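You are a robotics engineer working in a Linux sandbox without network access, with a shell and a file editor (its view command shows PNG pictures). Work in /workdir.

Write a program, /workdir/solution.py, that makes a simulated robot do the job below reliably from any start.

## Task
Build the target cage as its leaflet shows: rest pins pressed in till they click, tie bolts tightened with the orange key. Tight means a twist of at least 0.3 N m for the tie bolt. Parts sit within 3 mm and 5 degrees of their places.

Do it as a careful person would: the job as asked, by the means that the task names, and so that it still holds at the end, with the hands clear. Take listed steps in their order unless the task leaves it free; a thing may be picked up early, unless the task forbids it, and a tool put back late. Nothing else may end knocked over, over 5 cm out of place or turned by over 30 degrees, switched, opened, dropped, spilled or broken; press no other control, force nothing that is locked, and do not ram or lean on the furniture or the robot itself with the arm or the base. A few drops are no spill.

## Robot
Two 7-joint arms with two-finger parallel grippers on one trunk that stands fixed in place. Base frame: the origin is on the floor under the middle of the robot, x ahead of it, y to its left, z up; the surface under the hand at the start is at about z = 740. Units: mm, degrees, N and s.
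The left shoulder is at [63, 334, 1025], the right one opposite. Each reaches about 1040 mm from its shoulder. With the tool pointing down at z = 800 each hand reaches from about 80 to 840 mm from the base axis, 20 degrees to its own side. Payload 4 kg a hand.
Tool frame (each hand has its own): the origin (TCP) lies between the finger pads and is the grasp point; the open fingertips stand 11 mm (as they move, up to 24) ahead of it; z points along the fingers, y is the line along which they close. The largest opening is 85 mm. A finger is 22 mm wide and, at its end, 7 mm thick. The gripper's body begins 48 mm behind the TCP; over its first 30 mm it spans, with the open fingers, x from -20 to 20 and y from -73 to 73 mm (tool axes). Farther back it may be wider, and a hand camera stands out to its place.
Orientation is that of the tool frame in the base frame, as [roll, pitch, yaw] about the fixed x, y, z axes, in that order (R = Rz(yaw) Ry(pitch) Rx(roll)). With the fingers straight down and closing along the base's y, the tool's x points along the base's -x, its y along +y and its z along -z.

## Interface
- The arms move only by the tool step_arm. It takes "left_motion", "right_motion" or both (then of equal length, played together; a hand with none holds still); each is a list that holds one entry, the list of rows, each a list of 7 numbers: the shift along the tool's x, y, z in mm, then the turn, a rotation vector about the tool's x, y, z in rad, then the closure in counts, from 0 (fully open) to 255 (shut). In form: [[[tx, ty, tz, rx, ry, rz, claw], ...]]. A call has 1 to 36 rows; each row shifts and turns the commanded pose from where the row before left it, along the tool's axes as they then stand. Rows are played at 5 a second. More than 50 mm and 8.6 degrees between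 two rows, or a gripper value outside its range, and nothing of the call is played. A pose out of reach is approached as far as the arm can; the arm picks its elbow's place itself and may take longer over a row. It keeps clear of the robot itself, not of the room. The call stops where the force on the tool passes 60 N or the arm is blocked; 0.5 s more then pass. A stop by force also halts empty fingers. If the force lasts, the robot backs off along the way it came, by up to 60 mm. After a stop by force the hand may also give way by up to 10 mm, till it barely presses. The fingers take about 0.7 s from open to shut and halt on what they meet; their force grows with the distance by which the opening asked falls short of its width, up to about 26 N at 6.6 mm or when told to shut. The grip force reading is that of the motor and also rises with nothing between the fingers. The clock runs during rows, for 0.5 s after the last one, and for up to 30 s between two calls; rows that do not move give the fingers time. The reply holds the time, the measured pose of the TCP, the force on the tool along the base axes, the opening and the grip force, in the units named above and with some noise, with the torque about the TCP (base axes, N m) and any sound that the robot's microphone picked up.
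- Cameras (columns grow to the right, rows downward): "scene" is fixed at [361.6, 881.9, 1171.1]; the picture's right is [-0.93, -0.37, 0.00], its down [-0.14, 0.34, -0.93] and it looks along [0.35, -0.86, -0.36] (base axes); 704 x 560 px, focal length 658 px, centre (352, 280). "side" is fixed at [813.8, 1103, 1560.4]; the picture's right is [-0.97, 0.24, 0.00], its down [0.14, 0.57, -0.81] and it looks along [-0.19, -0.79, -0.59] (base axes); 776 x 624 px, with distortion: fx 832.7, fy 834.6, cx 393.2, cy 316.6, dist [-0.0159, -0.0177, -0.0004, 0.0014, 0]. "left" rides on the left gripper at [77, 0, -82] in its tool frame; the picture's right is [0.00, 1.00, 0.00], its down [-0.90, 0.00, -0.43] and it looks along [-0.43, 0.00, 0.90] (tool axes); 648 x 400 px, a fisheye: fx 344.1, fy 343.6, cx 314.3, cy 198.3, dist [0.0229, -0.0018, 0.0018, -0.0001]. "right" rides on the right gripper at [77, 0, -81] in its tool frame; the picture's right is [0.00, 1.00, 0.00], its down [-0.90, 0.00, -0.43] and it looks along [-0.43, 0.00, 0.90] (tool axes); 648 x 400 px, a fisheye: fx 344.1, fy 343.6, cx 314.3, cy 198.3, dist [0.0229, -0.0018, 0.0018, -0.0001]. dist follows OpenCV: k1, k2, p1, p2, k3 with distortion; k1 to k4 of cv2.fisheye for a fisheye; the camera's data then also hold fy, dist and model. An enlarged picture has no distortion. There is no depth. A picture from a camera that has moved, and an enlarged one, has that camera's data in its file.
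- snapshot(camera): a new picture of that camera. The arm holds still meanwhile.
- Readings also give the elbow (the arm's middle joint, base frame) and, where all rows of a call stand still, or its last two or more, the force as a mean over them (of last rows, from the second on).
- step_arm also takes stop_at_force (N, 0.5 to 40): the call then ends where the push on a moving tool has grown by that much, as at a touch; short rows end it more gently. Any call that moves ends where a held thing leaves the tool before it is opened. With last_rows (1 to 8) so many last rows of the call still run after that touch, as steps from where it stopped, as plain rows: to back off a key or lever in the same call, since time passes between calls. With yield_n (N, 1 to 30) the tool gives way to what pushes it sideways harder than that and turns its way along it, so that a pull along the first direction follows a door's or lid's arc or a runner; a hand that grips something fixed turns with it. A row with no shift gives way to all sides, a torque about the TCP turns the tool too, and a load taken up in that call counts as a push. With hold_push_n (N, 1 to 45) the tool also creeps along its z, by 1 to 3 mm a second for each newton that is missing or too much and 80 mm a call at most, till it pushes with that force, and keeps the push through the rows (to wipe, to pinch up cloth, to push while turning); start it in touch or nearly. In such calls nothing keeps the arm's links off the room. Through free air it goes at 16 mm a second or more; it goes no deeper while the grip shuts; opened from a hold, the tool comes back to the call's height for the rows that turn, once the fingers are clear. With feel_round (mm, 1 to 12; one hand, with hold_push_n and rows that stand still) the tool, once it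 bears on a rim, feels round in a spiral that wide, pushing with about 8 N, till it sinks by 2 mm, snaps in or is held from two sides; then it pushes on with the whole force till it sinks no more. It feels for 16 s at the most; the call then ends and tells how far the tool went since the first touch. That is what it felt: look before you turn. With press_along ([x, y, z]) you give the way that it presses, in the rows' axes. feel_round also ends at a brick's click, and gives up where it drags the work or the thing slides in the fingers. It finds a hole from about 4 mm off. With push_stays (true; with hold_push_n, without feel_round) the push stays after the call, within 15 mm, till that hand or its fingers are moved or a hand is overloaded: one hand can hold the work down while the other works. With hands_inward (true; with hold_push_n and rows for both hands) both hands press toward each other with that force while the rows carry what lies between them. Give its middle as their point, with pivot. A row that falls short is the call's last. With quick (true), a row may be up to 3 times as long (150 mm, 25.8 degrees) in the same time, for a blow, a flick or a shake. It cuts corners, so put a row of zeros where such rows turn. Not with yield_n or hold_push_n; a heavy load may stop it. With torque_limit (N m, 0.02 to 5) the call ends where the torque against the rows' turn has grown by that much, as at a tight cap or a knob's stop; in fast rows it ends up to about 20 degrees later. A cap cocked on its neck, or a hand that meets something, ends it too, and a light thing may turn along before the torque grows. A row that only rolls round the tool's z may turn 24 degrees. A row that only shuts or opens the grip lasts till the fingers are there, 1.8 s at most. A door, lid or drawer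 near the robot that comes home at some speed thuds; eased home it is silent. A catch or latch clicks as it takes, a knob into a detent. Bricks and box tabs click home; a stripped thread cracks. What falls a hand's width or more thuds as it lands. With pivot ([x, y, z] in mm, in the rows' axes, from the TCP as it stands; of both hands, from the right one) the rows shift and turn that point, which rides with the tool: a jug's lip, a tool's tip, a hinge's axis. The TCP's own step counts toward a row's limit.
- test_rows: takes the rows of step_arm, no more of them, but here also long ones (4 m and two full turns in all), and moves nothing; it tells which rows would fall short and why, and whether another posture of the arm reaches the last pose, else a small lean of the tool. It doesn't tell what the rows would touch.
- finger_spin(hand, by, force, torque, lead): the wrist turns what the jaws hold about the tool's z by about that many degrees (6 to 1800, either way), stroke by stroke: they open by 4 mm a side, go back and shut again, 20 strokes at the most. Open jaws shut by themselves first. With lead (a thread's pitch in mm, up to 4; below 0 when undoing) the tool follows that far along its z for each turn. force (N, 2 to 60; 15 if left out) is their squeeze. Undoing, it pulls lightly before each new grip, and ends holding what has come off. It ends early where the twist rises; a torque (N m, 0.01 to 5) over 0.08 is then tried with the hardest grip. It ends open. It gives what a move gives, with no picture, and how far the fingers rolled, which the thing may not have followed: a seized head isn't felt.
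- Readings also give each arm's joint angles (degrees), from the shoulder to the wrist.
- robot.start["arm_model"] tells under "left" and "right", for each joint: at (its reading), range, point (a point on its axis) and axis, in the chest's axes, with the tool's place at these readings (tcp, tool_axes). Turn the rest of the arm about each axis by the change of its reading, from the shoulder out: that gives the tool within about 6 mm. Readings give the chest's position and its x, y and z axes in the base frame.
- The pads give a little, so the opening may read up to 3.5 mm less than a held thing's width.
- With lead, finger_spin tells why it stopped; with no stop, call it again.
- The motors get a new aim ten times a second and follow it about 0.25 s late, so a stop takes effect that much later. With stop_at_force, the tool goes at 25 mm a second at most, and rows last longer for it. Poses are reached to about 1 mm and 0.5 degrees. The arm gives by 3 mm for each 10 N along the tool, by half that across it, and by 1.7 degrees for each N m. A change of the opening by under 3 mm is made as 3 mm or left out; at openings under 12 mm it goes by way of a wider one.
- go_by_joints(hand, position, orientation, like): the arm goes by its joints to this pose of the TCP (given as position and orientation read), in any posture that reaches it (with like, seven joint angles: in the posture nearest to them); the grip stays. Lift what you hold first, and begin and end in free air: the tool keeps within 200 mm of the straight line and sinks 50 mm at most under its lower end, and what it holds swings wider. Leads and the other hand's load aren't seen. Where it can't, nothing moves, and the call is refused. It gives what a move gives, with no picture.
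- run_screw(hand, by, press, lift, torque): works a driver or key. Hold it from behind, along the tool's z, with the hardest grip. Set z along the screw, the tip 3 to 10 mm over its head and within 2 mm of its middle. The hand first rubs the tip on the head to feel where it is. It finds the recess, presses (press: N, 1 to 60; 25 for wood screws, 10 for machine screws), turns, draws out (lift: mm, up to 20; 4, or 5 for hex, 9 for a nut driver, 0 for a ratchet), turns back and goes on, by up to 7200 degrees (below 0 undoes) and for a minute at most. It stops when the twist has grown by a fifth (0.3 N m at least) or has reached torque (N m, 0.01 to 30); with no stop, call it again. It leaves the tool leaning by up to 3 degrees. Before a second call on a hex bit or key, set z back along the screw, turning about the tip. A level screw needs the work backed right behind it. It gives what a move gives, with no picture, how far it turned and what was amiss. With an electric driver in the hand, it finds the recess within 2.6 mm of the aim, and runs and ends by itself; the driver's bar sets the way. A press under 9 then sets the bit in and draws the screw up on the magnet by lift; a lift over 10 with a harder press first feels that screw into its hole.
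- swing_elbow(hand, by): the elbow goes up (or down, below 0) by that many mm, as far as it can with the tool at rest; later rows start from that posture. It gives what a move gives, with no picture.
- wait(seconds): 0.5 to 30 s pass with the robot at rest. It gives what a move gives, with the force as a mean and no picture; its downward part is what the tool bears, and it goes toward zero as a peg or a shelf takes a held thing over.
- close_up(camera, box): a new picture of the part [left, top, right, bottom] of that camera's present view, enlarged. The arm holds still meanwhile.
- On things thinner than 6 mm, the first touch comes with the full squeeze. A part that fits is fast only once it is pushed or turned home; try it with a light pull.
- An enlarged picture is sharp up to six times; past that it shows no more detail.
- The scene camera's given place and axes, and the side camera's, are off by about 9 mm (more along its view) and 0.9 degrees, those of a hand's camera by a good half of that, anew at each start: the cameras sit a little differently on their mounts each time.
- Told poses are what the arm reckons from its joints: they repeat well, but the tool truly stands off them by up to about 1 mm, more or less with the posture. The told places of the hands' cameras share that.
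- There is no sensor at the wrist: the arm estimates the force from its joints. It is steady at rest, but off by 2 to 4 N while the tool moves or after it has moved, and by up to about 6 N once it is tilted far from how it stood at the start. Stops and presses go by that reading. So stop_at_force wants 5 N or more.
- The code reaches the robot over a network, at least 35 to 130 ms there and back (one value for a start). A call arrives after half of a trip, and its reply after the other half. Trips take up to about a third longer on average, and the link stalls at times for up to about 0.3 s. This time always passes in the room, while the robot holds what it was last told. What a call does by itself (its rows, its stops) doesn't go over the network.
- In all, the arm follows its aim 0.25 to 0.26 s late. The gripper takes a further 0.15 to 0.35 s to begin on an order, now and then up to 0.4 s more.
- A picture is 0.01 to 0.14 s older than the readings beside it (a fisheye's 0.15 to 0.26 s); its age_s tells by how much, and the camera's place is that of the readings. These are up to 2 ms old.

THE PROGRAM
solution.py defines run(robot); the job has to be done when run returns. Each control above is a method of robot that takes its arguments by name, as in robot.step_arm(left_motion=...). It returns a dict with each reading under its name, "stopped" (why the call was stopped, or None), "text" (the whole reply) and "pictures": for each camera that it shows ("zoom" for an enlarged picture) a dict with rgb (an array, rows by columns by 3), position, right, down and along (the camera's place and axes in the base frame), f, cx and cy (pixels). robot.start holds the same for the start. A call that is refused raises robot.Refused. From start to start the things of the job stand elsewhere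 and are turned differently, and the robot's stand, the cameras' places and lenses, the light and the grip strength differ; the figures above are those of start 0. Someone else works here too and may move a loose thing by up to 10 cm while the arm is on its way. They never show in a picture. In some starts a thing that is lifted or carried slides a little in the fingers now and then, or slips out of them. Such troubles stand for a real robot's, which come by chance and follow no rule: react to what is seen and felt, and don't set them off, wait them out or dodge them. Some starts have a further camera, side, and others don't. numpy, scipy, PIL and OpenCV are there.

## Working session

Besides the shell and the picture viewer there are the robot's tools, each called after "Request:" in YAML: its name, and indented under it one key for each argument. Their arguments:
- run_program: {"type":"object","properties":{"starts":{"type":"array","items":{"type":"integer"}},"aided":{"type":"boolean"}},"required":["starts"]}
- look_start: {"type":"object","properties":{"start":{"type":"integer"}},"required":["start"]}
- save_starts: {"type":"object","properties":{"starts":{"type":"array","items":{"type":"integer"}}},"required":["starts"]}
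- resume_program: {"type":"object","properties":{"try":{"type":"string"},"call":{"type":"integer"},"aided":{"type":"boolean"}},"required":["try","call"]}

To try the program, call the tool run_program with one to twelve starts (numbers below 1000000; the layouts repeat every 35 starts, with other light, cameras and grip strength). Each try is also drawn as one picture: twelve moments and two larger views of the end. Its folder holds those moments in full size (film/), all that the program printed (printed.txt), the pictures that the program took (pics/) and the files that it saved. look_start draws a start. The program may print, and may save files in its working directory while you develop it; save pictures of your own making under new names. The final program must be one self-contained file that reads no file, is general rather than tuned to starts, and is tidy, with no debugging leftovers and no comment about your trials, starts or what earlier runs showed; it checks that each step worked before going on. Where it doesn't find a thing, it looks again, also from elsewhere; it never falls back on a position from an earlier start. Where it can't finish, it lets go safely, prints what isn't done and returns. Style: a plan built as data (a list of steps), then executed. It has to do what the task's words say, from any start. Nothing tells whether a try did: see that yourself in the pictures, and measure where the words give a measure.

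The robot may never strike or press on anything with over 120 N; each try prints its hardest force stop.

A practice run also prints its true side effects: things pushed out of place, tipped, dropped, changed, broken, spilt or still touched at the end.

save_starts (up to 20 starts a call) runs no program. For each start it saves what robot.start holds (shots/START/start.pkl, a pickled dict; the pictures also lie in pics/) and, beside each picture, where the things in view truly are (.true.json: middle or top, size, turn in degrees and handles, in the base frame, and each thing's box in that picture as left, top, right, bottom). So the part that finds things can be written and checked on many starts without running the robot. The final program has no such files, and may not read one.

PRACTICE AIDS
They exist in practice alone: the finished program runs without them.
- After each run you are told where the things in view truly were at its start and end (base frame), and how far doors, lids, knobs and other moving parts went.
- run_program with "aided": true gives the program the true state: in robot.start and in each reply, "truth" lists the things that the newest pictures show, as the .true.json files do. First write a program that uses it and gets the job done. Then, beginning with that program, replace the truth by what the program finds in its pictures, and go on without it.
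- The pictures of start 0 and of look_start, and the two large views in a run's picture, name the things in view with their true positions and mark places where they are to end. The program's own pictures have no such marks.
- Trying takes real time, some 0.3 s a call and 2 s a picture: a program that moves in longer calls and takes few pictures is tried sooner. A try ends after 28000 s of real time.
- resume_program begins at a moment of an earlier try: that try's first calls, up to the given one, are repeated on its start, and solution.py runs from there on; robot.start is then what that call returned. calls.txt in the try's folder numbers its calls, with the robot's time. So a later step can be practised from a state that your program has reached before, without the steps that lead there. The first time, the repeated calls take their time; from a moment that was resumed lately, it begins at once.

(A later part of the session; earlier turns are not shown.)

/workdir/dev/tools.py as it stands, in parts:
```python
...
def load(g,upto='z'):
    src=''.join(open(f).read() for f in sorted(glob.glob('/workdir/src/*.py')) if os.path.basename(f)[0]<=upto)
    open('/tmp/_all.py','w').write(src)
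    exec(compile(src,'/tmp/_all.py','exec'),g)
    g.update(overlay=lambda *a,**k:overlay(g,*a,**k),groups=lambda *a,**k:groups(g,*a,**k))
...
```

```bash
cd /workdir; ls; wc -l src/*; ls runs 2>/dev/null | tail -20; cat dev/b.sh; cat dev/final.py
```

```text
dev
pics
runs
shots
solution.py
src
start0
v
   123 src/a_geometry.py
   256 src/b_shapes.py
   342 src/c_vision.py
   207 src/d_arms.py
   282 src/e_bench.py
    82 src/f_routes.py
   248 src/g_search.py
   206 src/h_moves.py
   230 src/i_looking.py
   406 src/j_handling.py
   110 src/k_choosing.py
   102 src/l_sliding.py
   212 src/m_rescue.py
   192 src/n_fitting.py
    63 src/o_plan.py
     2 src/z_debug.py
  3063 total
025_start29
025_start30
025_start31
025_start32
025_start40
025_start47
025_start49
026_start28
027_start104
027_start70
027_start71
027_start72
027_start73
027_start76
027_start85
027_start87
027_start88
027_start90
027_start95
027_start98
#!/bin/bash
cd /workdir; cat src/*.py dev/hook.py dev/$1.py > solution.py
if [ -n "$2" ]; then sed -i "s#^RESUME=None#RESUME='/workdir/runs/$2'#" solution.py; fi
python3 -c "
OFFLINE=1
exec(open('solution.py').read())"; python3 -m pyflakes solution.py 2>/dev/null | head
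import glob,re,sys
s=''.join(open(f).read() for f in sorted(glob.glob('/workdir/src/[a-o]_*.py')))
s=''.join(l for l in s.splitlines(True) if not l.lstrip().startswith('if DEBUG'))
s=re.sub(r'\n+(# -{20,} )',r'\n\n\n\1',s)
assert 'DEBUG' not in s
open(sys.argv[1] if len(sys.argv)>1 else '/workdir/solution.py','w').write(s)
```

```bash
cd /workdir; cat src/l_sliding.py; cat src/o_plan.py
```

```text
# ---------------------------------------------------------------- sliding the cage

def sweep(start, goal):
    """The poses through which the plate slides."""
    twist = twist_between(start, goal)
    count = int(max(distance(start, goal) / 5, np.degrees(abs(twist[5])))) + 2
    return np.array([twisted(start, s * twist) for s in np.linspace(0, 1, count)])


def slides(bench, goals, home, without=()):
    """The sweeps to those of the goals that the cage can slide to without meeting anything or leaving the table."""
    plate = bench.the(PLATE)
    relief = bench.relief([*bench.family(plate), *without])
    for goal in goals:
        if bench.overhang(goal[:3, 3]) < -30:
            poses = sweep(plate.pose, goal)
            points = place_points(poses, PLATE.shape.skin(9.0))
            snug = np.array([min(distance(T, home), distance(T, plate.pose)) < 40 for T in poses])
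            heights = np.where(snug[:, None], relief.height(points, 0), relief.height(points, 2))
            if heights[1:].max() < bench.table + 1:
                yield poses


class Slider(Chooser):
    """Slides the cage over the table, to bring it within reach and back again."""

    def hold_for_slide(self, poses):
        """A move that takes the cage by a bar, or the bare plate by a pin, and follows these poses; or None."""
        steps, options = poses[np.linspace(0, len(poses) - 1, 9).astype(int)] @ inverse(poses[0]), []
        surroundings, cage = self.relief(self.bench.family(self.bench.the(PLATE))), self.bench.cage()
        for handle in [thing for thing in cage if thing.kind in (LONG_BAR, SHORT_BAR)] or cage:
            relief = self.relief([handle])
            for hold, take, _ in ways_to_take(handle.kind, handle.pose):
                off_middle = 3 * hold.grip.cost + np.linalg.norm(handle.local[:2, 3]) / 22
                room = room_cost(relief, take, hold.grip.width, TAKE_PLAY) + off_middle
                if np.isfinite(room) and surroundings.gap(place_points(steps @ take, hand_points(40)), 1).min() > 0:
                    options += [Move(cost + room + posture_costs(arm, steps @ take, 50).max(), arm, handle, hold,
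                                     take, None, steps[-1] @ take, hold.grip.width + TAKE_PLAY)
                                for arm, cost in self.arm_costs()]
        for move in sorted((move for move in options if np.isfinite(move.cost)), key=lambda move: move.cost)[:12]:
            hover = hover_over(move.thing.kind, move.thing.pose, move.take)
            onward = [*(steps @ move.take), raised(move.put, 50)]
            if not self.is_bad(move) and self.can_reach(move.arm, hover, move.opening, onward):
                return move
        return None

    def slide_cage(self, goals, without=()):
        """Slides the cage over the table to one of the first goals that it can; False if there is none."""
        plate = self.bench.the(PLATE)
        for poses in itertools.islice(slides(self.bench, goals, self.home, without), 0, 40, 4):
            if move := self.hold_for_slide(poses):
                break
        else:
            return False
        arm, handle, start = move.arm, move.thing, plate.pose
        if DEBUG: DEBUG("slide", arm.name, handle.kind.name, move.hold.grip.point, move.hold.tilt, move.cost, twist_between(start, poses[-1]) * (1, 1, 1, 57.3, 57.3, 57.3))
        if self.grasp(move):
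            before, arm.load = arm.tool, None
            if arm.play(list(poses @ inverse(start) @ arm.aim), stop_at_force=PUSH_LIMIT):
                arm.play([arm.aim] * 2)
            if DEBUG: DEBUG("slid", arm.force, arm.reading["stopped"], twist_between(arm.aim, arm.tool) * (1, 1, 1, 57.3, 57.3, 57.3))
            moved = arm.tool @ inverse(before) @ start
            plate.pose, arm.load = upright((*moved[:2, 3], start[2, 3]), yaw_of(moved)), handle
            self.focus = plate.pose[:3, 3]
            arm.play([arm.tool])
            self.let_go(arm)
            check_fixture(self.bench, plate, [arm.look()])
            self.study(arm, around(handle.kind, handle.pose), plate, None)
        return True

    def must_slide_cage(self, goals):
        if not self.slide_cage(goals):
            raise Trouble("there is no way to slide the cage")

    def reach_costs(self, shifts):
        """For each shift of the plate, the cost of the posture for the bar that is then hardest to put."""
        costs = []
        for k, (kind, seat) in enumerate(self.seats):
            if kind in (LONG_BAR, SHORT_BAR):
                relief = Relief(self.bench.table, self.outlook(k).cage())
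                tools = [tool for hold, tool, _ in ways_to_take(kind, self.bench.the(PLATE).pose @ seat)
                         if hold.grip.cost < 1.5 and room_cost(relief, tool, hold.grip.width, RELEASE_PLAY) < np.inf]
                tools = np.array([pose(shift) for shift in shifts])[:, None] @ np.array(tools)
                costs.append(np.min([posture_costs(arm, tools, 55).min(1) for arm in self.usable], 0))
        return np.max(costs, 0)

    def plate_is_in_reach(self):
        is_built_on = any(thing.kind is not PIN for thing in self.bench.cage())
        return is_built_on or np.isfinite(self.reach_costs(np.zeros((1, 3)))[0])

    def cage_is_home(self):
        return not differ(self.bench.the(PLATE).pose, self.home, 20, 8)

    def slide_cage_home(self):
        plate = self.bench.the(PLATE)
        goals = [shifted(self.home, level(angle) * length) for length in (0, 4, 8, 12)
                 for angle in np.arange(0.0, 360, 45)]
        goals += [shifted(T, level(angle) * length) for T in sweep(self.home, plate.pose)[:-8:4]
                  for length in (0, 15, 30) for angle in np.arange(0.0, 360, 45)]
        self.must_slide_cage(goals)


# ---------------------------------------------------------------- the plan

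@dataclass
class Step:
    title: str
    is_done: callable
    advance: callable       # one move toward being done
    moves_left: int = 30
    troubles_left: int = 10


def make_plan(fitter):
    """The leaflet's steps in their order, and what they need before and after."""
    numbers = itertools.count()
    pins, lower_posts, long_bars, upper_posts, short_bars, bolts = ([next(numbers) for _ in seats] for _, seats in CAGE)

    def for_each(seats, title, is_done=fitter.is_seated, advance=fitter.install):
        return [Step(f"{title} ({n} of {len(seats)})", functools.partial(is_done, k), functools.partial(advance, k))
                for n, k in enumerate(seats, 1)]

    return [
        Step("find all things", fitter.has_surveyed, fitter.survey, troubles_left=3),
        Step("take stock after a surprise", lambda: fitter.is_sure, fitter.take_stock, moves_left=80, troubles_left=4),
        *for_each(pins, "press in a rest pin"),
        Step("bring the plate within reach", fitter.plate_is_in_reach, fitter.bring_plate_in_reach),
        *for_each(lower_posts, "stand a lower post"),
        *for_each(long_bars, "lay a long bar"),
        *for_each(upper_posts, "stand an upper post"),
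        *for_each(short_bars, "lay a short bar"),
        *for_each(bolts, "drop in a tie bolt"),
        *for_each(bolts, "tighten a tie bolt", fitter.is_tight, fitter.tighten),
        Step("put the key back", fitter.key_is_home, fitter.stow_key),
        Step("slide the cage back", fitter.cage_is_home, fitter.slide_cage_home),
    ]


def execute(fitter, plan):
    """Works on the first step that is not done, so that what comes undone is done again; gives the steps left."""
    while step := next((step for step in plan if not step.is_done()), None):
        if not step.moves_left or not step.troubles_left:
            return [other for other in plan if not (fitter.has_surveyed() and other.is_done())]
        step.moves_left -= 1
        if DEBUG: DEBUG("step", step.title, fitter)
        try:
            step.advance()
        except Exception as trouble:    # whatever went wrong, the bench is looked over before the work goes on
            print(f"{step.title}: {trouble}")
            if DEBUG: DEBUG("trouble", trouble)
            step.troubles_left -= 1
            fitter.is_sure = False
    return []


def run(robot):
    fitter = Fitter(robot)
    left = execute(fitter, make_plan(fitter))
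    fitter.withdraw()
    if left:
        print("Not done: " + "; ".join(step.title for step in left))
    else:
        print("The cage is built and its bolts are tight.")
```

```bash
cd /workdir; cat src/n_fitting.py; cat src/e_bench.py
```

```text
# ---------------------------------------------------------------- building and tightening

KEY_TIP = np.array([0.0, 0.0, -KEY_LENGTH])
KEY_STRAIN = 0.72       # the most at which an arm can still turn the key plumb
KEY_TURNS = (0, 30, -45)     # from straight ahead, for one try after another
THREAD_PITCH = 1.25
TIGHT, FIRM = 0.36, 0.5     # N m: the least twist that counts, with a margin for the reading, and the twist aimed at
KEY_STIFFNESS, KEY_PLAY = 0.18, 6.0     # N m a degree; degrees


def key_strains(arm, tops):
    """How hard it is for the arm to hold the key plumb on bolt heads at these points."""
    ahead = level(azimuth(tops - arm.shoulder))
    tools = np.zeros((*tops.shape[:-1], 4, 4))
    tools[..., :3, 0], tools[..., :3, 2], tools[..., :3, 3] = ahead, -UP, tops + UP * (KEY_LENGTH + 14)
    return arm.strain(tools)


def rolled(arm, angle):
    """The arm's aim, turned about the shaft of the key that it holds."""
    tip = pose(carry(arm.held, KEY_TIP))
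    return arm.aim @ tip @ turn("z", angle) @ inverse(tip)


class Fitter(Rescuer):
    """Does the steps of the job, one move at a time."""

    def occupant(self, k):
        return self.bench.occupant(self.bench.the(PLATE), self.seats[k][1])

    def is_seated(self, k):
        return self.occupant(k) is not None and self.occupant(k).seated

    def install(self, k):
        """One more move toward having a part home in seat k; what has fallen onto the plate goes first."""
        kind, places = self.seats[k][0], self.places(k)
        for stray in self.strays():
            if stray.kind is kind and not self.occupant(k) and self.carry_out(self.move_toward(stray, places)):
                return
            middle = self.bench.the(PLATE).pose[None, :3, 3]
            if self.clear_away(stray, middle) or self.slide_away(stray) or self.open_cage(stray):
                return
        if self.occupant(k):
            self.confirm(self.occupant(k), places)
        elif not self.carry_out(self.next_move(k)):
            self.get_at([thing for thing in self.bench.loose() if thing.kind is kind], places)

    def confirm(self, thing, places):
        """Looks from close by at a part that was merely found in its seat; a pin is set in anew, to hear it click."""
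        plate, local = min(places, key=lambda place: np.linalg.norm(twist_between(place[1], thing.local)[3:]))
        move = next(filter(self.can_do, self.options(thing, [(plate, local)], 30)), None)
        if move is None:
            raise Trouble(f"the {thing.kind.name} in the cage is out of reach")
        if thing.kind is PIN:
            self.carry_out((move, places))
        else:
            self.go(move.arm, hover_over(thing.kind, thing.pose, move.take), move.opening)
            self.inspect(move.arm, thing, local)

    def bring_plate_in_reach(self):
        """One more move toward that: a part out of the plate's way, or the slide itself."""
        plate, loose = self.bench.the(PLATE), [thing for thing in self.bench.loose() if not thing.holder]
        shifts = np.array([length * level(angle) for length in range(10, 130, 10) for angle in np.arange(0.0, 360, 15)])
        costs = 2 * self.reach_costs(shifts) + np.linalg.norm(shifts, axis=1) / 25
        goals = [shifted(plate.pose, shifts[k]) for k in np.argsort(costs)[:np.isfinite(costs).sum()]]
        for poses in itertools.islice(slides(self.bench, goals, self.home, loose), 1):
            points = place_points(poses, PLATE.shape.skin(9.0)).reshape(-1, 3)[::3]
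            if any(self.clear_away(thing, points) for thing in loose if gap_to(thing, points) < 15):
                return
        self.must_slide_cage(goals)

    def key_takes(self, arm):
        """Ways for the arm to draw the key from the rack with the fingers plumb."""
        key = self.bench.the(KEY)
        places = [(key.holder, key.local)]
        return list(itertools.islice(moves(self.bench, [(arm, 0.0)], key, places, tilts=[0.0]), 4))

    def key_is_home(self):
        return any(key.holder is self.bench.the(RACK) for key in self.bench.all(KEY))

    def stow_key(self):
        key, places = self.bench.the(KEY), free_holes(self.bench, KEY)
        if self.active.load is key:
            self.put(self.active, places)
        elif not self.carry_out(self.move_toward(key, places)):
            self.get_at([key], places)

    def bring_near(self, bolt, arms):
        """Slides the cage to where one of the arms reaches this bolt, and as many of the other slack ones as may be."""
        plate = self.bench.the(PLATE)
        ways = list(itertools.product(np.arange(0.0, 360, 8), np.arange(15.0, 300, 15), range(-45, 46, 15)))
        goals = np.array([shifted(plate.pose, level(angle) * length) @ turn("z", spin) for angle, length, spin in ways])
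        slack = np.array([other.local[:3, 3] for other in [bolt, *self.bench.all(BOLT)] if not other.tight])
        tops = place_points(goals, slack)
        strains = np.array([key_strains(arm, tops) for arm in arms]).reshape(len(arms), *tops.shape[:2])
        costs = np.sum(5 * (strains > KEY_STRAIN - 0.1), 2) + 3 * np.minimum(strains, 1).max(2) ** 2
        costs = np.where(strains[..., 0] < KEY_STRAIN - 0.06, costs, np.inf).min(0, initial=np.inf)
        costs += [length / 80 + abs(spin) / 30 for _, length, spin in ways]
        self.must_slide_cage(goals[np.argsort(costs)[:np.isfinite(costs).sum()]])

    def is_tight(self, k):
        return self.occupant(k) is not None and self.occupant(k).tight

    def tighten(self, k):
        """One more move toward having the bolt in seat k tight."""
        bolt, key = self.occupant(k), self.bench.the(KEY)
        top = bolt.pose[None, :3, 3]
        if self.active.load is key and key_strains(self.active, top)[0] < KEY_STRAIN:
            return self.turn_key(self.active, bolt)
        if not self.key_is_home():
            return self.stow_key()
        takes = {arm: ways for arm in self.usable if (ways := self.key_takes(arm))}
        slack = np.array([other.pose[:3, 3] for other in self.bench.all(BOLT) if not other.tight])
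        for arm in sorted(takes, key=lambda arm: np.minimum(key_strains(arm, slack), 2).sum()):
            if key_strains(arm, top)[0] < KEY_STRAIN - 0.02:
                self.call_on(arm)
                if arm.is_wound:
                    self.unwind(arm)
                if move := next(filter(self.can_do, takes[arm]), None):
                    return self.take(move)
        return self.bring_near(bolt, list(takes))

    def set_key(self, arm, bolt):
        """Brings the key's tip just over the bolt's head. False if the key sits askew in the fingers."""
        def over(top, height):
            tool = tool_pose((0, 0, 0), azimuth(top - arm.shoulder) + KEY_TURNS[bolt.misses % len(KEY_TURNS)])
            return shifted(tool, top + UP * height - carry(tool @ arm.held, KEY_TIP))

        if arm.is_flipped:
            self.unwind(arm)
        self.focus = bolt.pose[:3, 3]
        sight = over(self.focus, 14)
        if distance(sight, arm.aim) < 25:
            arm.rise(max(0.0, sight[2, 3] - arm.aim[2, 3]))
            arm.glide(between(arm.aim, sight, 45, 8, arm.heading(arm.aim, present=True), arm.heading(sight)))
        else:
            self.go(arm, sight)
        points = np.vstack([around(KEY, arm.tool @ arm.held), self.focus + 20 * level(np.arange(0.0, 360, 45))])
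        views, seen = self.study(arm, points, bolt.holder, bolt)
        prior, screens = spread(1.5, 0.7, 0.5, 5), self.bench.screens([bolt])
        fit = fit_shape(BOLT.shape, seen @ bolt.local, views[:1], prior, 3.0, screens)
        if DEBUG: DEBUG("bolt", fit.merit, fit.count, fit.pose[:3, 3] - (seen @ bolt.local)[:3, 3], "tip", carry(arm.held, KEY_TIP), off_plumb(arm.held))
        if np.linalg.norm(carry(arm.held, KEY_TIP)[:2]) > 4 or off_plumb(arm.held) > 4:
            return False
        arm.glide(between(arm.aim, over((fit.pose if fit.merit > 0.3 else seen @ bolt.local)[:3, 3], 6)))
        return True

    def try_bolt(self, arm):
        """With the key in the bolt: turns on in small steps, as far as the grip allows; gives the twist borne."""
        arm.creep(raised(arm.aim, -10), TOUCH)
        opening, twists = arm.opening, [0.0] * 4
        for _ in range(25):
            arm.play([rolled(arm, 2.0)])
            twists.append(arm.twist)
            if DEBUG: DEBUG("roll", arm.twist, arm.opening - opening, arm.force, twist_between(arm.aim, arm.tool)[[2, 5]] * (1, 57.3), arm.reading[arm.name + "_joint angles"][6], arm.reading["stopped"] or "", arm.heard)
            if np.mean(twists[-2:]) > FIRM or arm.opening > opening + 1.5 or arm.reading["stopped"]:
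                borne = np.mean(twists[-2:])
                break
        else:
            borne = np.mean(twists[-5:])
        wound_up = max(borne, twists[-1], 0) / KEY_STIFFNESS + 2.6 * max(arm.opening - opening - 0.3, 0)
        arm.play([rolled(arm, -share * (wound_up + KEY_PLAY / 2)) for share in (0.5, 1.0)])
        return borne

    def draw_key(self, arm, bolt):
        """Out of the bolt's head, rocking it so that it can't bind; a look then shows if the cage has stayed down."""
        start = arm.aim
        for middle in (0, -2.5, 2.5):
            arm.glide([raised(rolled(arm, middle + 2 * (-1) ** (k // 2)), 0.5 * k + 0.1 * max(k - 10, 0) ** 2)
                       for k in range(18)])
            with contextlib.suppress(Trouble):
                return self.study(arm, around(KEY, arm.tool @ arm.held), bolt.holder, bolt)
            arm.creep(start, TOUCH)
        raise Trouble("the key does not come out of the bolt")

    def turn_key(self, arm, bolt):
        if not self.set_key(arm, bolt):
            return self.stow_key()
        reply = arm.take_reading(self.robot.run_screw(hand=arm.name, by=1500, press=10, lift=5, torque=0.45), 1.0)
        if DEBUG: DEBUG("screw", reply["text"].replace("\n", " | "))
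        self.check_load(arm)
        sunk = reply.get("turned", 0) / 360 * THREAD_PITCH
        bolt.local = raised(bolt.local, -min(sunk, bolt.local[2, 3] - BOLT_SEATS[0][2, 3] + BOLT_TRAVEL))
        if reply["stopped"] and "no recess" not in reply["stopped"]:
            bolt.tight = self.try_bolt(arm) > TIGHT
            return self.draw_key(arm, bolt)
        arm.rise(12, 4)
        bolt.misses += bool(reply["stopped"])
        if reply["stopped"] and bolt.misses % len(KEY_TURNS) == 0:
            raise Trouble("the key does not find the bolt's recess")


# ---------------------------------------------------------------- kinds of things

@dataclass(eq=False)
class Grip:
    """Where the pads go, the line along which they close, and the width there; in the thing's frame."""
    point: tuple
    across: np.ndarray
    width: float
    cost: float = 0.0
    leans: tuple = (0, 90)      # how far from plumb the thing's z may be
    headroom: float = None      # how far under the point the fingers may go, if the thing itself sets the limit


@dataclass(eq=False)
class Kind:
    name: str
    shape: Shape
    signs: list = ()            # (channel, shape): what stands out in a picture
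    count: int = 1
    attitudes: list = (np.eye(4),)      # how it usually rests
    odd_attitudes: list = ()    # how it may come to rest after a fall
    doubles: list = (np.eye(4),)        # poses in its own frame that have the same signs
    likenesses: list = (np.eye(4),)     # poses in its own frame that leave it as it is
    grips: list = ()
    holes: list = ()            # (kind, pose) of what it can hold
    least_points: int = 0       # how many edge points it takes to tell it from what merely looks like it

    @property
    def is_round(self):
        return len(self.likenesses) > 12

    def rests(self):
        """All the attitudes in which it rests on a level face."""
        return [attitude @ likeness for attitude in self.attitudes if abs(wrap(lean(attitude), 90)) < 5
                for likeness in self.likenesses]

    def resting(self, attitude, z):
        """The pose with this attitude in which it bears on height z, its signs over the origin."""
        middle = carry(attitude, np.vstack([sign.hull for _, sign in self.signs])).mean(0)
        return shifted(attitude, (-middle[0], -middle[1], z - carry(attitude, self.shape.hull)[:, 2].min()))


def discs(centres, radius):
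    shape = Shape()
    for centre in centres:
        shape.loft([(centre[2] - 1.5, circle(radius, 12)), (centre[2] + 1.5, circle(radius, 12))], centre=centre[:2])
    return shape.done()


def hole_signs(holes, radius):
    return [(GREY, discs([(x, y, 0) for x, y in holes], radius))]


def turns(axis, angles, about=(0, 0, 0)):
    return [pose(about) @ turn(axis, angle) @ inverse(pose(about)) for angle in angles]


def round_grips(z, width, **more):
    return [Grip((0, 0, z), level(angle), width, **more) for angle in np.arange(0.0, 180, 15)]


def bar_kind(name, half_span, dots, offsets):
    shape = bar_shape(half_span, dots)
    return Kind(name, shape, [(GREY, shape)], 2,
                odd_attitudes=[*turns("x", [90]), *turns("y", (10, 25, 45, 65, 90))],
                doubles=turns("x", (0, 90, 180, 270)),
                likenesses=[spin @ flip for spin in turns("z", (0, 180)) for flip in turns("x", (0, 180))],
                grips=[Grip((x, 0, 0), across, width, abs(x) / 40) for x in offsets
                       for across, width in ((level(90.0), 24.0), (UP, BAR_HEIGHT))])


def post_kind():
    shape = post_shape()
    flats_and_corners = (30, 22.0, 0.0, (0, 90)), (0, 25.0, 0.0, (45, 90)), (0, 25.0, 1.0, (0, 45))
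    sides = [Grip((0, 0, z), level(angle), width, cost + 0.3 * (z == 0), leans) for z in (10, 0, -10)
             for first, width, cost, leans in flats_and_corners for angle in (first, first + 60.0, first + 120.0)]
    return Kind("post", shape, [(GREY, shape)], 8,
                attitudes=turns("x", (0, 90, 66)),
                odd_attitudes=turns("x", (78, 50, 25)),
                doubles=turns("z", (0, 30, 60, 90)),
                likenesses=[spin @ flip for spin in turns("z", (0, 120, 240)) for flip in turns("x", (0, 180))],
                grips=sides + [Grip((0, 0, 0), UP, POST_BODY + 2 * SPIGOT, 1.0, (80, 90))])


def pin_kind():
    cap = Shape().lathe([(-11, 7.25), (0, 7.25)]).done()
    by_ends = Grip((0, 0, -(PIN_BODY + PIN_STEM) / 2), UP, PIN_BODY + PIN_STEM, 1.5, (80, 90))
    return Kind("rest pin", pin_shape(), [(WARM, cap)], 3,
                attitudes=turns("y", [89.1]),
                odd_attitudes=turns("y", (60, 120, 0)),
                doubles=turns("x", range(0, 360, 30), (0, 0, -5.5)),
                likenesses=turns("z", range(0, 360, 15)),
                grips=[*round_grips(-10, 14.5), *round_grips(-24, 13.8, cost=1.0, leans=(20, 90)), by_ends])


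def bolt_kind():
    shape = bolt_shape()
    by_shank = [grip for z in (-35, -60, -90, -125) for grip in round_grips(z, 7.7, cost=0.6 - z / 90, leans=(8, 90))]
    return Kind("tie bolt", shape, [(GREY, shape)], 4,
                attitudes=turns("y", [87.1]),
                odd_attitudes=turns("y", (80, 70, 55, 40, 20)),
                doubles=turns("x", (0, 180), (0, 0, -BOLT_LENGTH / 2)),
                likenesses=turns("z", range(0, 360, 15)),
                grips=round_grips(-2, 13.0, leans=(0, 15), headroom=5.3) + by_shank,
                least_points=300)


def key_kind():
    handle = Shape().block(29, 7.8, -10, 10).done()
    standing_grip = Grip((0, 0, -8), level(90.0), 15.7, leans=(0, 20))
    by_ends = Grip((0, 0, 0), level(0.0), 59.6, 1.0, (20, 90))
    by_wings = [Grip((x, 0, 0), across, width, 1.5, (20, 90))
                for x in (-19, 19) for across, width in ((UP, 20), (level(90.0), 16))]
    by_shaft = [grip for z in (-28, -50, -72) for grip in round_grips(z, 6.4, cost=2.0, leans=(20, 90))]
    return Kind("key", key_shape(), [(WARM, handle)], 1,
                attitudes=turns("x", [86.7]),
                odd_attitudes=[*turns("x", (60, 110)), *turns("y", (45, 90))],
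                doubles=turns("x", range(0, 360, 30)),
                likenesses=turns("z", (0, 180)),
                grips=[standing_grip, by_ends, *by_wings, *by_shaft])


def leaflet_kind():
    drawing = Shape().add(Shape().block(62, 34, -8, 8).done(), DRAWING).done()
    return Kind("leaflet", leaflet_shape(), [(WARM, discs(DRAWN_PINS, 5.0)), (GREY, drawing)])


POST, PIN, BOLT, KEY, LEAFLET = post_kind(), pin_kind(), bolt_kind(), key_kind(), leaflet_kind()
LONG_BAR = bar_kind("long bar", 80, (-48, -16, 16, 48), (0, -20, 20, -40, 40, -75, 75))
SHORT_BAR = bar_kind("short bar", 36, (-16, 16), (0, -15, 15, -30, 30, -42, 42))

STOREY = POST_BODY + BAR_HEIGHT
BOLT_TRAVEL, RECESS = 3.7, 4.0
PIN_SEATS = [pose((*hole, PIN_BODY)) for hole in PIN_HOLES]
LOWER_POST_SEATS, UPPER_POST_SEATS = ([pose((*hole, z + POST_BODY / 2)) for hole in CORNER_HOLES] for z in (0, STOREY))
LONG_BAR_SEATS = [pose((0, y, STOREY - BAR_HEIGHT / 2)) for y in (-36, 36)]
SHORT_BAR_SEATS = [upright((x, 0, 2 * STOREY - BAR_HEIGHT / 2), 90) for x in (-80, 80)]
BOLT_SEATS = [pose((*hole, 2 * STOREY + BOLT_WASHER + BOLT_TRAVEL)) for hole in CORNER_HOLES]
CAGE = [(PIN, PIN_SEATS), (POST, LOWER_POST_SEATS), (LONG_BAR, LONG_BAR_SEATS), (POST, UPPER_POST_SEATS),
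        (SHORT_BAR, SHORT_BAR_SEATS), (BOLT, BOLT_SEATS)]

PLATE = Kind("plate", plate_shape(), hole_signs(CORNER_HOLES, 7.5) + hole_signs(PIN_HOLES, 4.5) +
             [(WARM, Shape().block(50, 3, -1.5, 1.5, (0, -49)).done())],
             holes=[(kind, seat) for kind, seats in CAGE for seat in seats] +
             [(KEY, raised(seat, KEY_LENGTH - RECESS - BOLT_TRAVEL / 2)) for seat in BOLT_SEATS])
STAND = Kind("post stand", stand_shape(), hole_signs(STAND_HOLES, 8.0),
             holes=[(POST, pose((*hole, POST_BODY / 2))) for hole in STAND_HOLES])
RACK = Kind("rack", rack_shape(), hole_signs([(0, 0), *RACK_PINS, *RACK_BOLTS], 4.5),
            holes=[(KEY, upright((0, 0, KEY_LENGTH - RACK_DEPTH), 90)),
                   *((PIN, pose((*h, PIN_BODY))) for h in RACK_PINS),
                   *((BOLT, pose((*h, BOLT_LENGTH - RACK_DEPTH))) for h in RACK_BOLTS)])
BOLT_TOP = Kind("head of a tie bolt", bolt_shape(shank=None))
TRAY = Kind("tray", tray_shape())
TRAY_BESIDE_STAND = pose((-45, 229, -STAND_THICKNESS))
PARTS = (KEY, PIN, BOLT, LONG_BAR, SHORT_BAR, POST)
UNSEEN = Kind("room for what is not yet seen", Shape().block(500, 700, 0, 165).block(250, 700, 0, 300, (370, 0)).done())


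# ---------------------------------------------------------------- what is known of the bench

@dataclass(eq=False)
class Thing:
    """Its pose counts from the thing that it sits in, if there is one."""
    kind: Kind
    local: np.ndarray
    holder: "Thing" = None
    seated: bool = False        # seen from close by to be home in the cage
    tight: bool = False
    hemmed_in: bool = False     # the cage is being taken apart to get at it
    stops: int = 0              # how often it was laid down on its way to the cage
    misses: int = 0             # how often the key did not find its recess

    @property
    def pose(self):
        return self.local if self.holder is None else self.holder.pose @ self.local

    @pose.setter
    def pose(self, T):
        self.local = T if self.holder is None else inverse(self.holder.pose) @ T

    @property
    def body(self):
        return self.kind.shape, self.pose


class Relief:
    """The height of the bench at each spot, with the things on it widened by each of three margins."""
    CELL, LOW, SIZE, MARGINS = 1.5, np.array([-150.0, -1050.0]), (900, 1400), (2.0, 5.0, 12.0)

    def __init__(self, table, things):
        self.tops = np.full((len(self.MARGINS), *self.SIZE), table, np.float32)
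        for thing in things:
            (row, column), patch = self.patch(thing.kind.shape, thing.pose.round(3).tobytes())
            window = self.tops[:, row:row + patch.shape[1], column:column + patch.shape[2]]
            np.maximum(window, patch[:, :window.shape[1], :window.shape[2]], out=window)

    @classmethod
    def cells(cls, points):
        return np.clip((points[..., :2] - cls.LOW) / cls.CELL + 0.5, 0, np.array(cls.SIZE) - 1).astype(int)

    @classmethod
    @functools.lru_cache(200)
    def patch(cls, shape, pose_bytes):
        T = np.frombuffer(pose_bytes).reshape(4, 4)
        hull = carry(T, shape.hull)
        low, high = cls.cells(hull.min(0) - 15), cls.cells(hull.max(0) + 15) + 1
        spots = cls.LOW + cls.CELL * np.moveaxis(np.mgrid[low[0]:high[0], low[1]:high[1]], 0, -1)
        top = np.zeros(high - low, np.float32)
        for planes in shape.solids:
            planes = planes @ inverse(T)
            rise = np.where(np.abs(planes[:, 2]) < 1e-6, 1e-6, planes[:, 2])
            heights = -(spots @ planes[:, :2].T + planes[:, 3]) / rise
            roof, floor = heights[..., rise > 0].min(-1), heights[..., rise < 0].max(-1)
            top = np.maximum(top, np.where(roof > floor, roof, 0).astype(np.float32))
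        sizes = [2 * round(margin / cls.CELL) + 1 for margin in cls.MARGINS]
        return low, np.array([cv2.dilate(top, cv2.getStructuringElement(cv2.MORPH_ELLIPSE, (k, k))) for k in sizes])

    def height(self, points, grade):
        cells = self.cells(np.asarray(points))
        return self.tops[grade, cells[..., 0], cells[..., 1]]

    def gap(self, points, grade):
        """How far the points could sink."""
        return np.min(points[..., 2] - self.height(points, grade), -1)

    def room(self, points):
        """How many of the margins the points keep."""
        return sum(self.gap(points, grade) > 0.8 for grade in range(len(self.MARGINS)))


TABLE_GUESS = 740.0


class Bench:
    def __init__(self, things=(), table=TABLE_GUESS):
        self.things, self.table = list(things), table
        self.border = None      # the lines round all that is known to be table

    def overhang(self, points):
        """How far the points lie outside the border."""
        return (points[..., :2] @ self.border[:, :2].T + self.border[:, 2]).max(-1)

    def all(self, kind):
        return [thing for thing in self.things if thing.kind is kind]

    def the(self, kind):
        return next(iter(self.all(kind)), None)

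    def parts(self):
        return [thing for thing in self.things if thing.kind.grips]

    def loose(self):
        return [thing for thing in self.parts() if thing.holder is not self.the(PLATE)]

    def cage(self):
        return [thing for thing in self.parts() if thing.holder is self.the(PLATE)]

    def contents(self, holder, without=()):
        return [(thing.kind, thing.local) for thing in self.things if thing.holder is holder and thing not in without]

    def occupant(self, holder, local):
        inmates = (thing for thing in self.things if thing.holder is holder)
        return next((thing for thing in inmates if distance(thing.local, local) < 12), None)

    def missing(self, kind):
        return kind.count - len(self.all(kind))

    def family(self, holder):
        return [thing for thing in self.things if holder is not None and holder in (thing, thing.holder)]

    def add(self, kind, local, holder=None):
        self.things.append(Thing(kind, local, holder))
        return self.things[-1]

    def relief(self, without=(), more=()):
        return Relief(self.table, [thing for thing in self.things if thing not in without] + list(more))

    def screens(self, without=()):
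        return [thing.body for thing in self.things if thing not in without]
```

```bash
cd /workdir; ls runs/027_start73 | head -30; ls runs/027_start73/film; cat dev/hook.py; cat dev/e9.py; ls start0 start0/pics
```

```text
bench.pkl
calls.txt
ck0.pkl
ck103.pkl
ck126.pkl
ck148.pkl
ck171.pkl
ck188.pkl
ck219.pkl
ck238.pkl
ck257.pkl
ck276.pkl
ck295.pkl
ck314.pkl
ck333.pkl
ck358.pkl
ck388.pkl
ck407.pkl
ck430.pkl
ck449.pkl
ck472.pkl
ck493.pkl
ck514.pkl
ck537.pkl
ck554.pkl
ck567.pkl
ck578.pkl
ck585.pkl
ck601.pkl
ck608.pkl
00_0s.png
01_41s.png
02_75s.png
03_150s.png
04_214s.png
05_303s.png
06_416s.png
07_571s.png
08_792s.png
09_1014s.png
10_1241s.png
11_1417s.png

import pickle as _pk, time as _tm, io as _io
_T0=_tm.time()
def _f(a,n=1): return np.round(np.asarray(a,float),n).tolist()
_LOG=open('log.txt','w') if 'OFFLINE' not in globals() else None
_ST=dict(calls=0,t=0,views=[])
def say(*a,loud=False):
    s=f'[{_tm.time()-_T0:4.0f}|{_tm.process_time():4.0f}|t{_ST["t"]:.0f}|c{_ST["calls"]}|v{len(_ST["views"])-1}] '+' '.join(str(x) for x in a)
    if _LOG: _LOG.write(s+'\n'); _LOG.flush()
    if loud or not _LOG: print(s,flush=True)
_B=[]
def _dbg(k,*a):
    if k=='seat':
        arm,c,T,d=a; say('seat',arm.name,_f(c[:3,3]),_f(np.degrees(twist_between(np.eye(4),c)[3:]),2),'plate',_f(T[:3,3]),_f(yaw_of(T)),_f(lean(T),2),'off',_f(arm.offset),_f(d))
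    elif k=='sight': a[0].merit<.9 and say('sight %.2f'%a[0].merit,a[0].count,_f(a[0].pose[:3,3]))
    elif k=='step': _ST['b']=None; _B[:]=[a[1]]; dump(a[1],f'ck{_ST["calls"]}.pkl'); say('STEP',a[0])
    elif k=='ck': dump(_B[0],f'ck{_ST["calls"]}.pkl'); say('CK')
    elif k=='check' and a[2]>.7: pass
    elif k=='trouble':
        say('TROUBLE',a[0],'' if isinstance(a[0],Trouble) else 'EXC '+''.join(__import__('traceback').format_exception(a[0]))); _B.append(1)
        _ST['troubles']=_ST.get('troubles',0)+1
        if _ST['troubles']>MAXT: raise Trouble('dev stop')
    elif isinstance(k,str):
        if len(a)>2 and isinstance(a[-2],Shape):
            sh,T=a[-2:]; a=a[:-2]; n=len(_ST['views'])-1
            if k!='holder': _ST.setdefault('fits',[]).append((n-(k=='inspect' and _ST.get('two',0)==n),k,a[0],T))
            else: _ST['two']=n; _ST.setdefault('fits',[]).append((n,k,(a[0],[(x.name,l) for x,l in _B[0].bench.contents(_B[0].bench.the(_KINDS[a[0]]))]),T))
            c=carry(T,(sh.hull.max(0)+sh.hull.min(0))/2 if k!='holder' else (0,0,-7)); tr=[t for t in _ST.get('truth',[]) if np.linalg.norm(t['centre']-c)<25]
            if tr:
                t=min(tr,key=lambda t:np.linalg.norm(t['centre']-c)); a=(*a,'| err',_f(c-t['centre']),t['yaw'],t['tilt'])
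        say(k,*[_f(x,2) if isinstance(x,(np.ndarray,float,np.floating)) else x for x in a])
DEBUG=_dbg
_look=Arm.look
def look(self,points=None):
    v=_look(self,points); _ST['views'].append((self.name,v.pose,v.screens[0][1],self.opening,_ST['calls'])); return v
Arm.look=look
_review=review
def review(bench,views,outward,thorough):
    _review(bench,views,outward,thorough); say('review',len(views),thorough,{k.name:bench.missing(k) for k in (RACK,LEAFLET,STAND,*PARTS) if bench.missing(k)})
_KINDS={k.name:k for k in (PLATE,RACK,STAND,TRAY,LEAFLET,UNSEEN,*PARTS)}
class _Spy:
    def __init__(s,r): s._r=r; s.start=r.start; s.Refused=r.Refused
    def __getattr__(s,n):
        f=getattr(s._r,n)
        def g(*a,**k):
            _ST['calls']+=1; r=f(*a,**k); _ST['t']=r.get('t',_ST['t'])
            if r.get('truth'): _ST['truth']=r['truth']['things'] if isinstance(r['truth'],dict) else r['truth']
            if r.get('heard') or (r.get('stopped') and 'stop_at_force' not in k): say('  !',n,r.get('heard'),r.get('stopped'))
            if n=='test_rows' and 'every row is in reach' not in r['text']: say('  test_rows:',r['text'][:130].replace('\n',' | '))
            return r
        return g
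class _P(_pk.Pickler):
    def persistent_id(s,o):
        if isinstance(o,Kind): return ('kind',o.name)
        if isinstance(o,_Spy): return ('robot',)
        if isinstance(o,View): return ('view',{k:v for k,v in o.__dict__.items() if k in('pose','focal','centre','lens','size')})
        if isinstance(o,Thing) : return ('thing',id(o),o.__dict__) if id(o) not in s.seen and not s.seen.add(id(o)) else ('thing',id(o),None)
        if isinstance(o,(Arm,Bench)): return ('obj',type(o).__name__,id(o),o.__dict__ if id(o) not in s.seen and not s.seen.add(id(o)) else None)
def dump(b,name):
    for a in b.arms: a.reading={k:v for k,v in a.reading.items() if k!='pictures'}
    with open(name,'wb') as f: p=_P(f); p.seen=set(); p.dump(({k:v for k,v in b.__dict__.items() if k not in('efforts','seats')},_ST))
def restore(name,robot,cls):
    objs={}
    class U(_pk.Unpickler):
        def persistent_load(s,i):
            if i[0]=='kind': return _KINDS[i[1]]
            if i[0]=='robot': return robot
            if i[0]=='view': v=View.__new__(View); v.__dict__.update(i[1]); v.screens=[]; return v
            c,k,d=(Thing,i[1],i[2]) if i[0]=='thing' else (globals()[i[1]],i[2],i[3])
            o=objs.setdefault(k,c.__new__(c))
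            if d is not None: o.__dict__.update(d)
            return o
    d,st=U(open(name,'rb')).load(); b=cls.__new__(cls); b.__dict__.update(d); b.efforts={}; b.__dict__.pop('seats',0); b.__dict__.setdefault('is_sure',True); b.bench.__dict__.setdefault('border',ConvexHull(np.vstack(b.bench.ground)[:,:2]).equations if getattr(b.bench,'ground',0) else None); _ST.update(st); return b
def run(robot):
    robot=_Spy(robot)
    b=restore(RESUME,robot,Fitter) if RESUME else Fitter(robot)
    if RESUME: _ST['troubles']=0
    try:
        left=execute(b,make_plan(b))
        if left: say('GIVE UP',left[0].title,loud=True)
        b.withdraw()
    except Trouble as t: say('GIVE UP',t,loud=True)
    finally: dump(b,'bench.pkl'); say('end',loud=True)
RESUME=None
MAXT=14
start0:
pics

start0/pics:
000_left.json
000_left.png
000_right.json
000_right.png
000_scene.json
000_scene.png
000_side.json
000_side.png
```

```bash
cd /workdir; ls runs/027_start73/ | grep -v ck; ls runs/027_start73/pics | wc -l; tail -30 runs/027_start73/printed.txt; ls shots | head -50; python3 -c "
import json,glob
f=sorted(glob.glob('shots/0/pics/*.true.json'))
print(f)
d=json.load(open(f[0]))
print(json.dumps(d)[:3500])
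"
```

```text
bench.pkl
calls.txt
film
film.png
log.txt
pics
printed.txt
solution.py
358
tighten a tie bolt (1 of 4): the plate is not where it was
[3420|  96|t1417|c704|v174] end
0
1
10
11
12
13
14
15
16
17
18
19
2
20
21
22
23
24
25
26
27
28
29
3
30
31
32
33
34
4
5
6
7
8
9
['shots/0/pics/000_left.true.json', 'shots/0/pics/000_right.true.json', 'shots/0/pics/000_scene.true.json', 'shots/0/pics/000_side.true.json']
{"time_s": 0.0, "things": [{"name": "cage base plate", "centre": [682.0, 91.0, 747.0], "size": [200.0, 110.0, 14.0], "yaw": -93.0, "tilt": 0, "foot_top_z": [740.0, 754.0], "box": [62, 208, 179, 277]}, {"name": "hexagon post", "centre": [519.0, 254.0, 770.0], "size": [25.0, 22.0, 59.0], "yaw": 64.0, "tilt": 0, "foot_top_z": [740.0, 799.0], "box": [178, 129, 208, 159]}, {"name": "hexagon post", "centre": [672.0, 238.0, 770.0], "size": [25.0, 22.0, 59.0], "yaw": -144.0, "tilt": 0, "foot_top_z": [740.0, 799.0], "box": [184, 233, 211, 266]}, {"name": "hexagon post", "centre": [497.0, 368.0, 770.0], "size": [25.0, 22.0, 59.0], "yaw": 132.0, "tilt": 0, "foot_top_z": [740.0, 799.0], "box": [272, 110, 296, 139]}, {"name": "hexagon post", "centre": [565.0, 256.0, 751.0], "size": [25.0, 22.0, 59.0], "yaw": -15.0, "tilt": 90, "foot_top_z": [735.0, 767.0], "box": [181, 159, 226, 185]}, {"name": "hexagon post", "centre": [754.0, 235.0, 751.0], "size": [25.0, 22.0, 59.0], "yaw": 163.0, "tilt": 90, "foot_top_z": [740.0, 762.0], "box": [190, 274, 228, 296]}, {"name": "hexagon post", "centre": [473.0, 304.0, 770.0], "size": [25.0, 22.0, 59.0], "yaw": 91.0, "tilt": 0, "foot_top_z": [740.0, 799.0], "box": [213, 92, 244, 119]}, {"name": "hexagon post", "centre": [884.0, 370.0, 770.0], "size": [25.0, 22.0, 59.0], "yaw": -4.0, "tilt": 0, "foot_top_z": [740.0, 799.0], "box": [288, 335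, 303, 366]}, {"name": "hexagon post", "centre": [811.0, 442.0, 770.0], "size": [25.0, 22.0, 59.0], "yaw": -180.0, "tilt": 0, "foot_top_z": [740.0, 799.0], "box": [332, 307, 348, 338]}, {"name": "long cage bar", "centre": [451.0, 137.0, 748.0], "size": [186.0, 24.0, 16.0], "yaw": -102.0, "tilt": 0, "foot_top_z": [740.0, 756.0], "box": [53, 64, 181, 125]}, {"name": "short cage bar", "centre": [583.0, 69.0, 748.0], "size": [98.0, 24.0, 16.0], "yaw": -96.0, "tilt": 0, "foot_top_z": [740.0, 756.0], "box": [63, 173, 122, 198]}, {"name": "long cage bar", "centre": [522.0, 128.0, 748.0], "size": [186.0, 24.0, 16.0], "yaw": -95.0, "tilt": 0, "foot_top_z": [740.0, 756.0], "box": [59, 126, 179, 163]}, {"name": "short cage bar", "centre": [591.0, 193.0, 748.0], "size": [98.0, 24.0, 16.0], "yaw": -94.0, "tilt": 0, "foot_top_z": [740.0, 756.0], "box": [130, 179, 199, 203]}, {"name": "tie bolt", "centre": [616.0, -59.0, 814.0], "size": [21.0, 21.0, 141.0], "yaw": -89.0, "tilt": 0, "foot_top_z": [744.0, 885.0], "box": [-18, 208, 37, 259]}, {"name": "tie bolt", "centre": [618.0, -123.0, 814.0], "size": [21.0, 21.0, 141.0], "yaw": -89.0, "tilt": 0, "foot_top_z": [744.0, 885.0], "box": [-39, 208, 14, 258]}, {"name": "tie bolt", "centre": [676.0, -57.0, 814.0], "size": [21.0, 21.0, 141.0], "yaw": -89.0, "tilt": 0, "foot_top_z": [744.0, 885.0], "box": [-3, 237, 52, 296]}]}
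```

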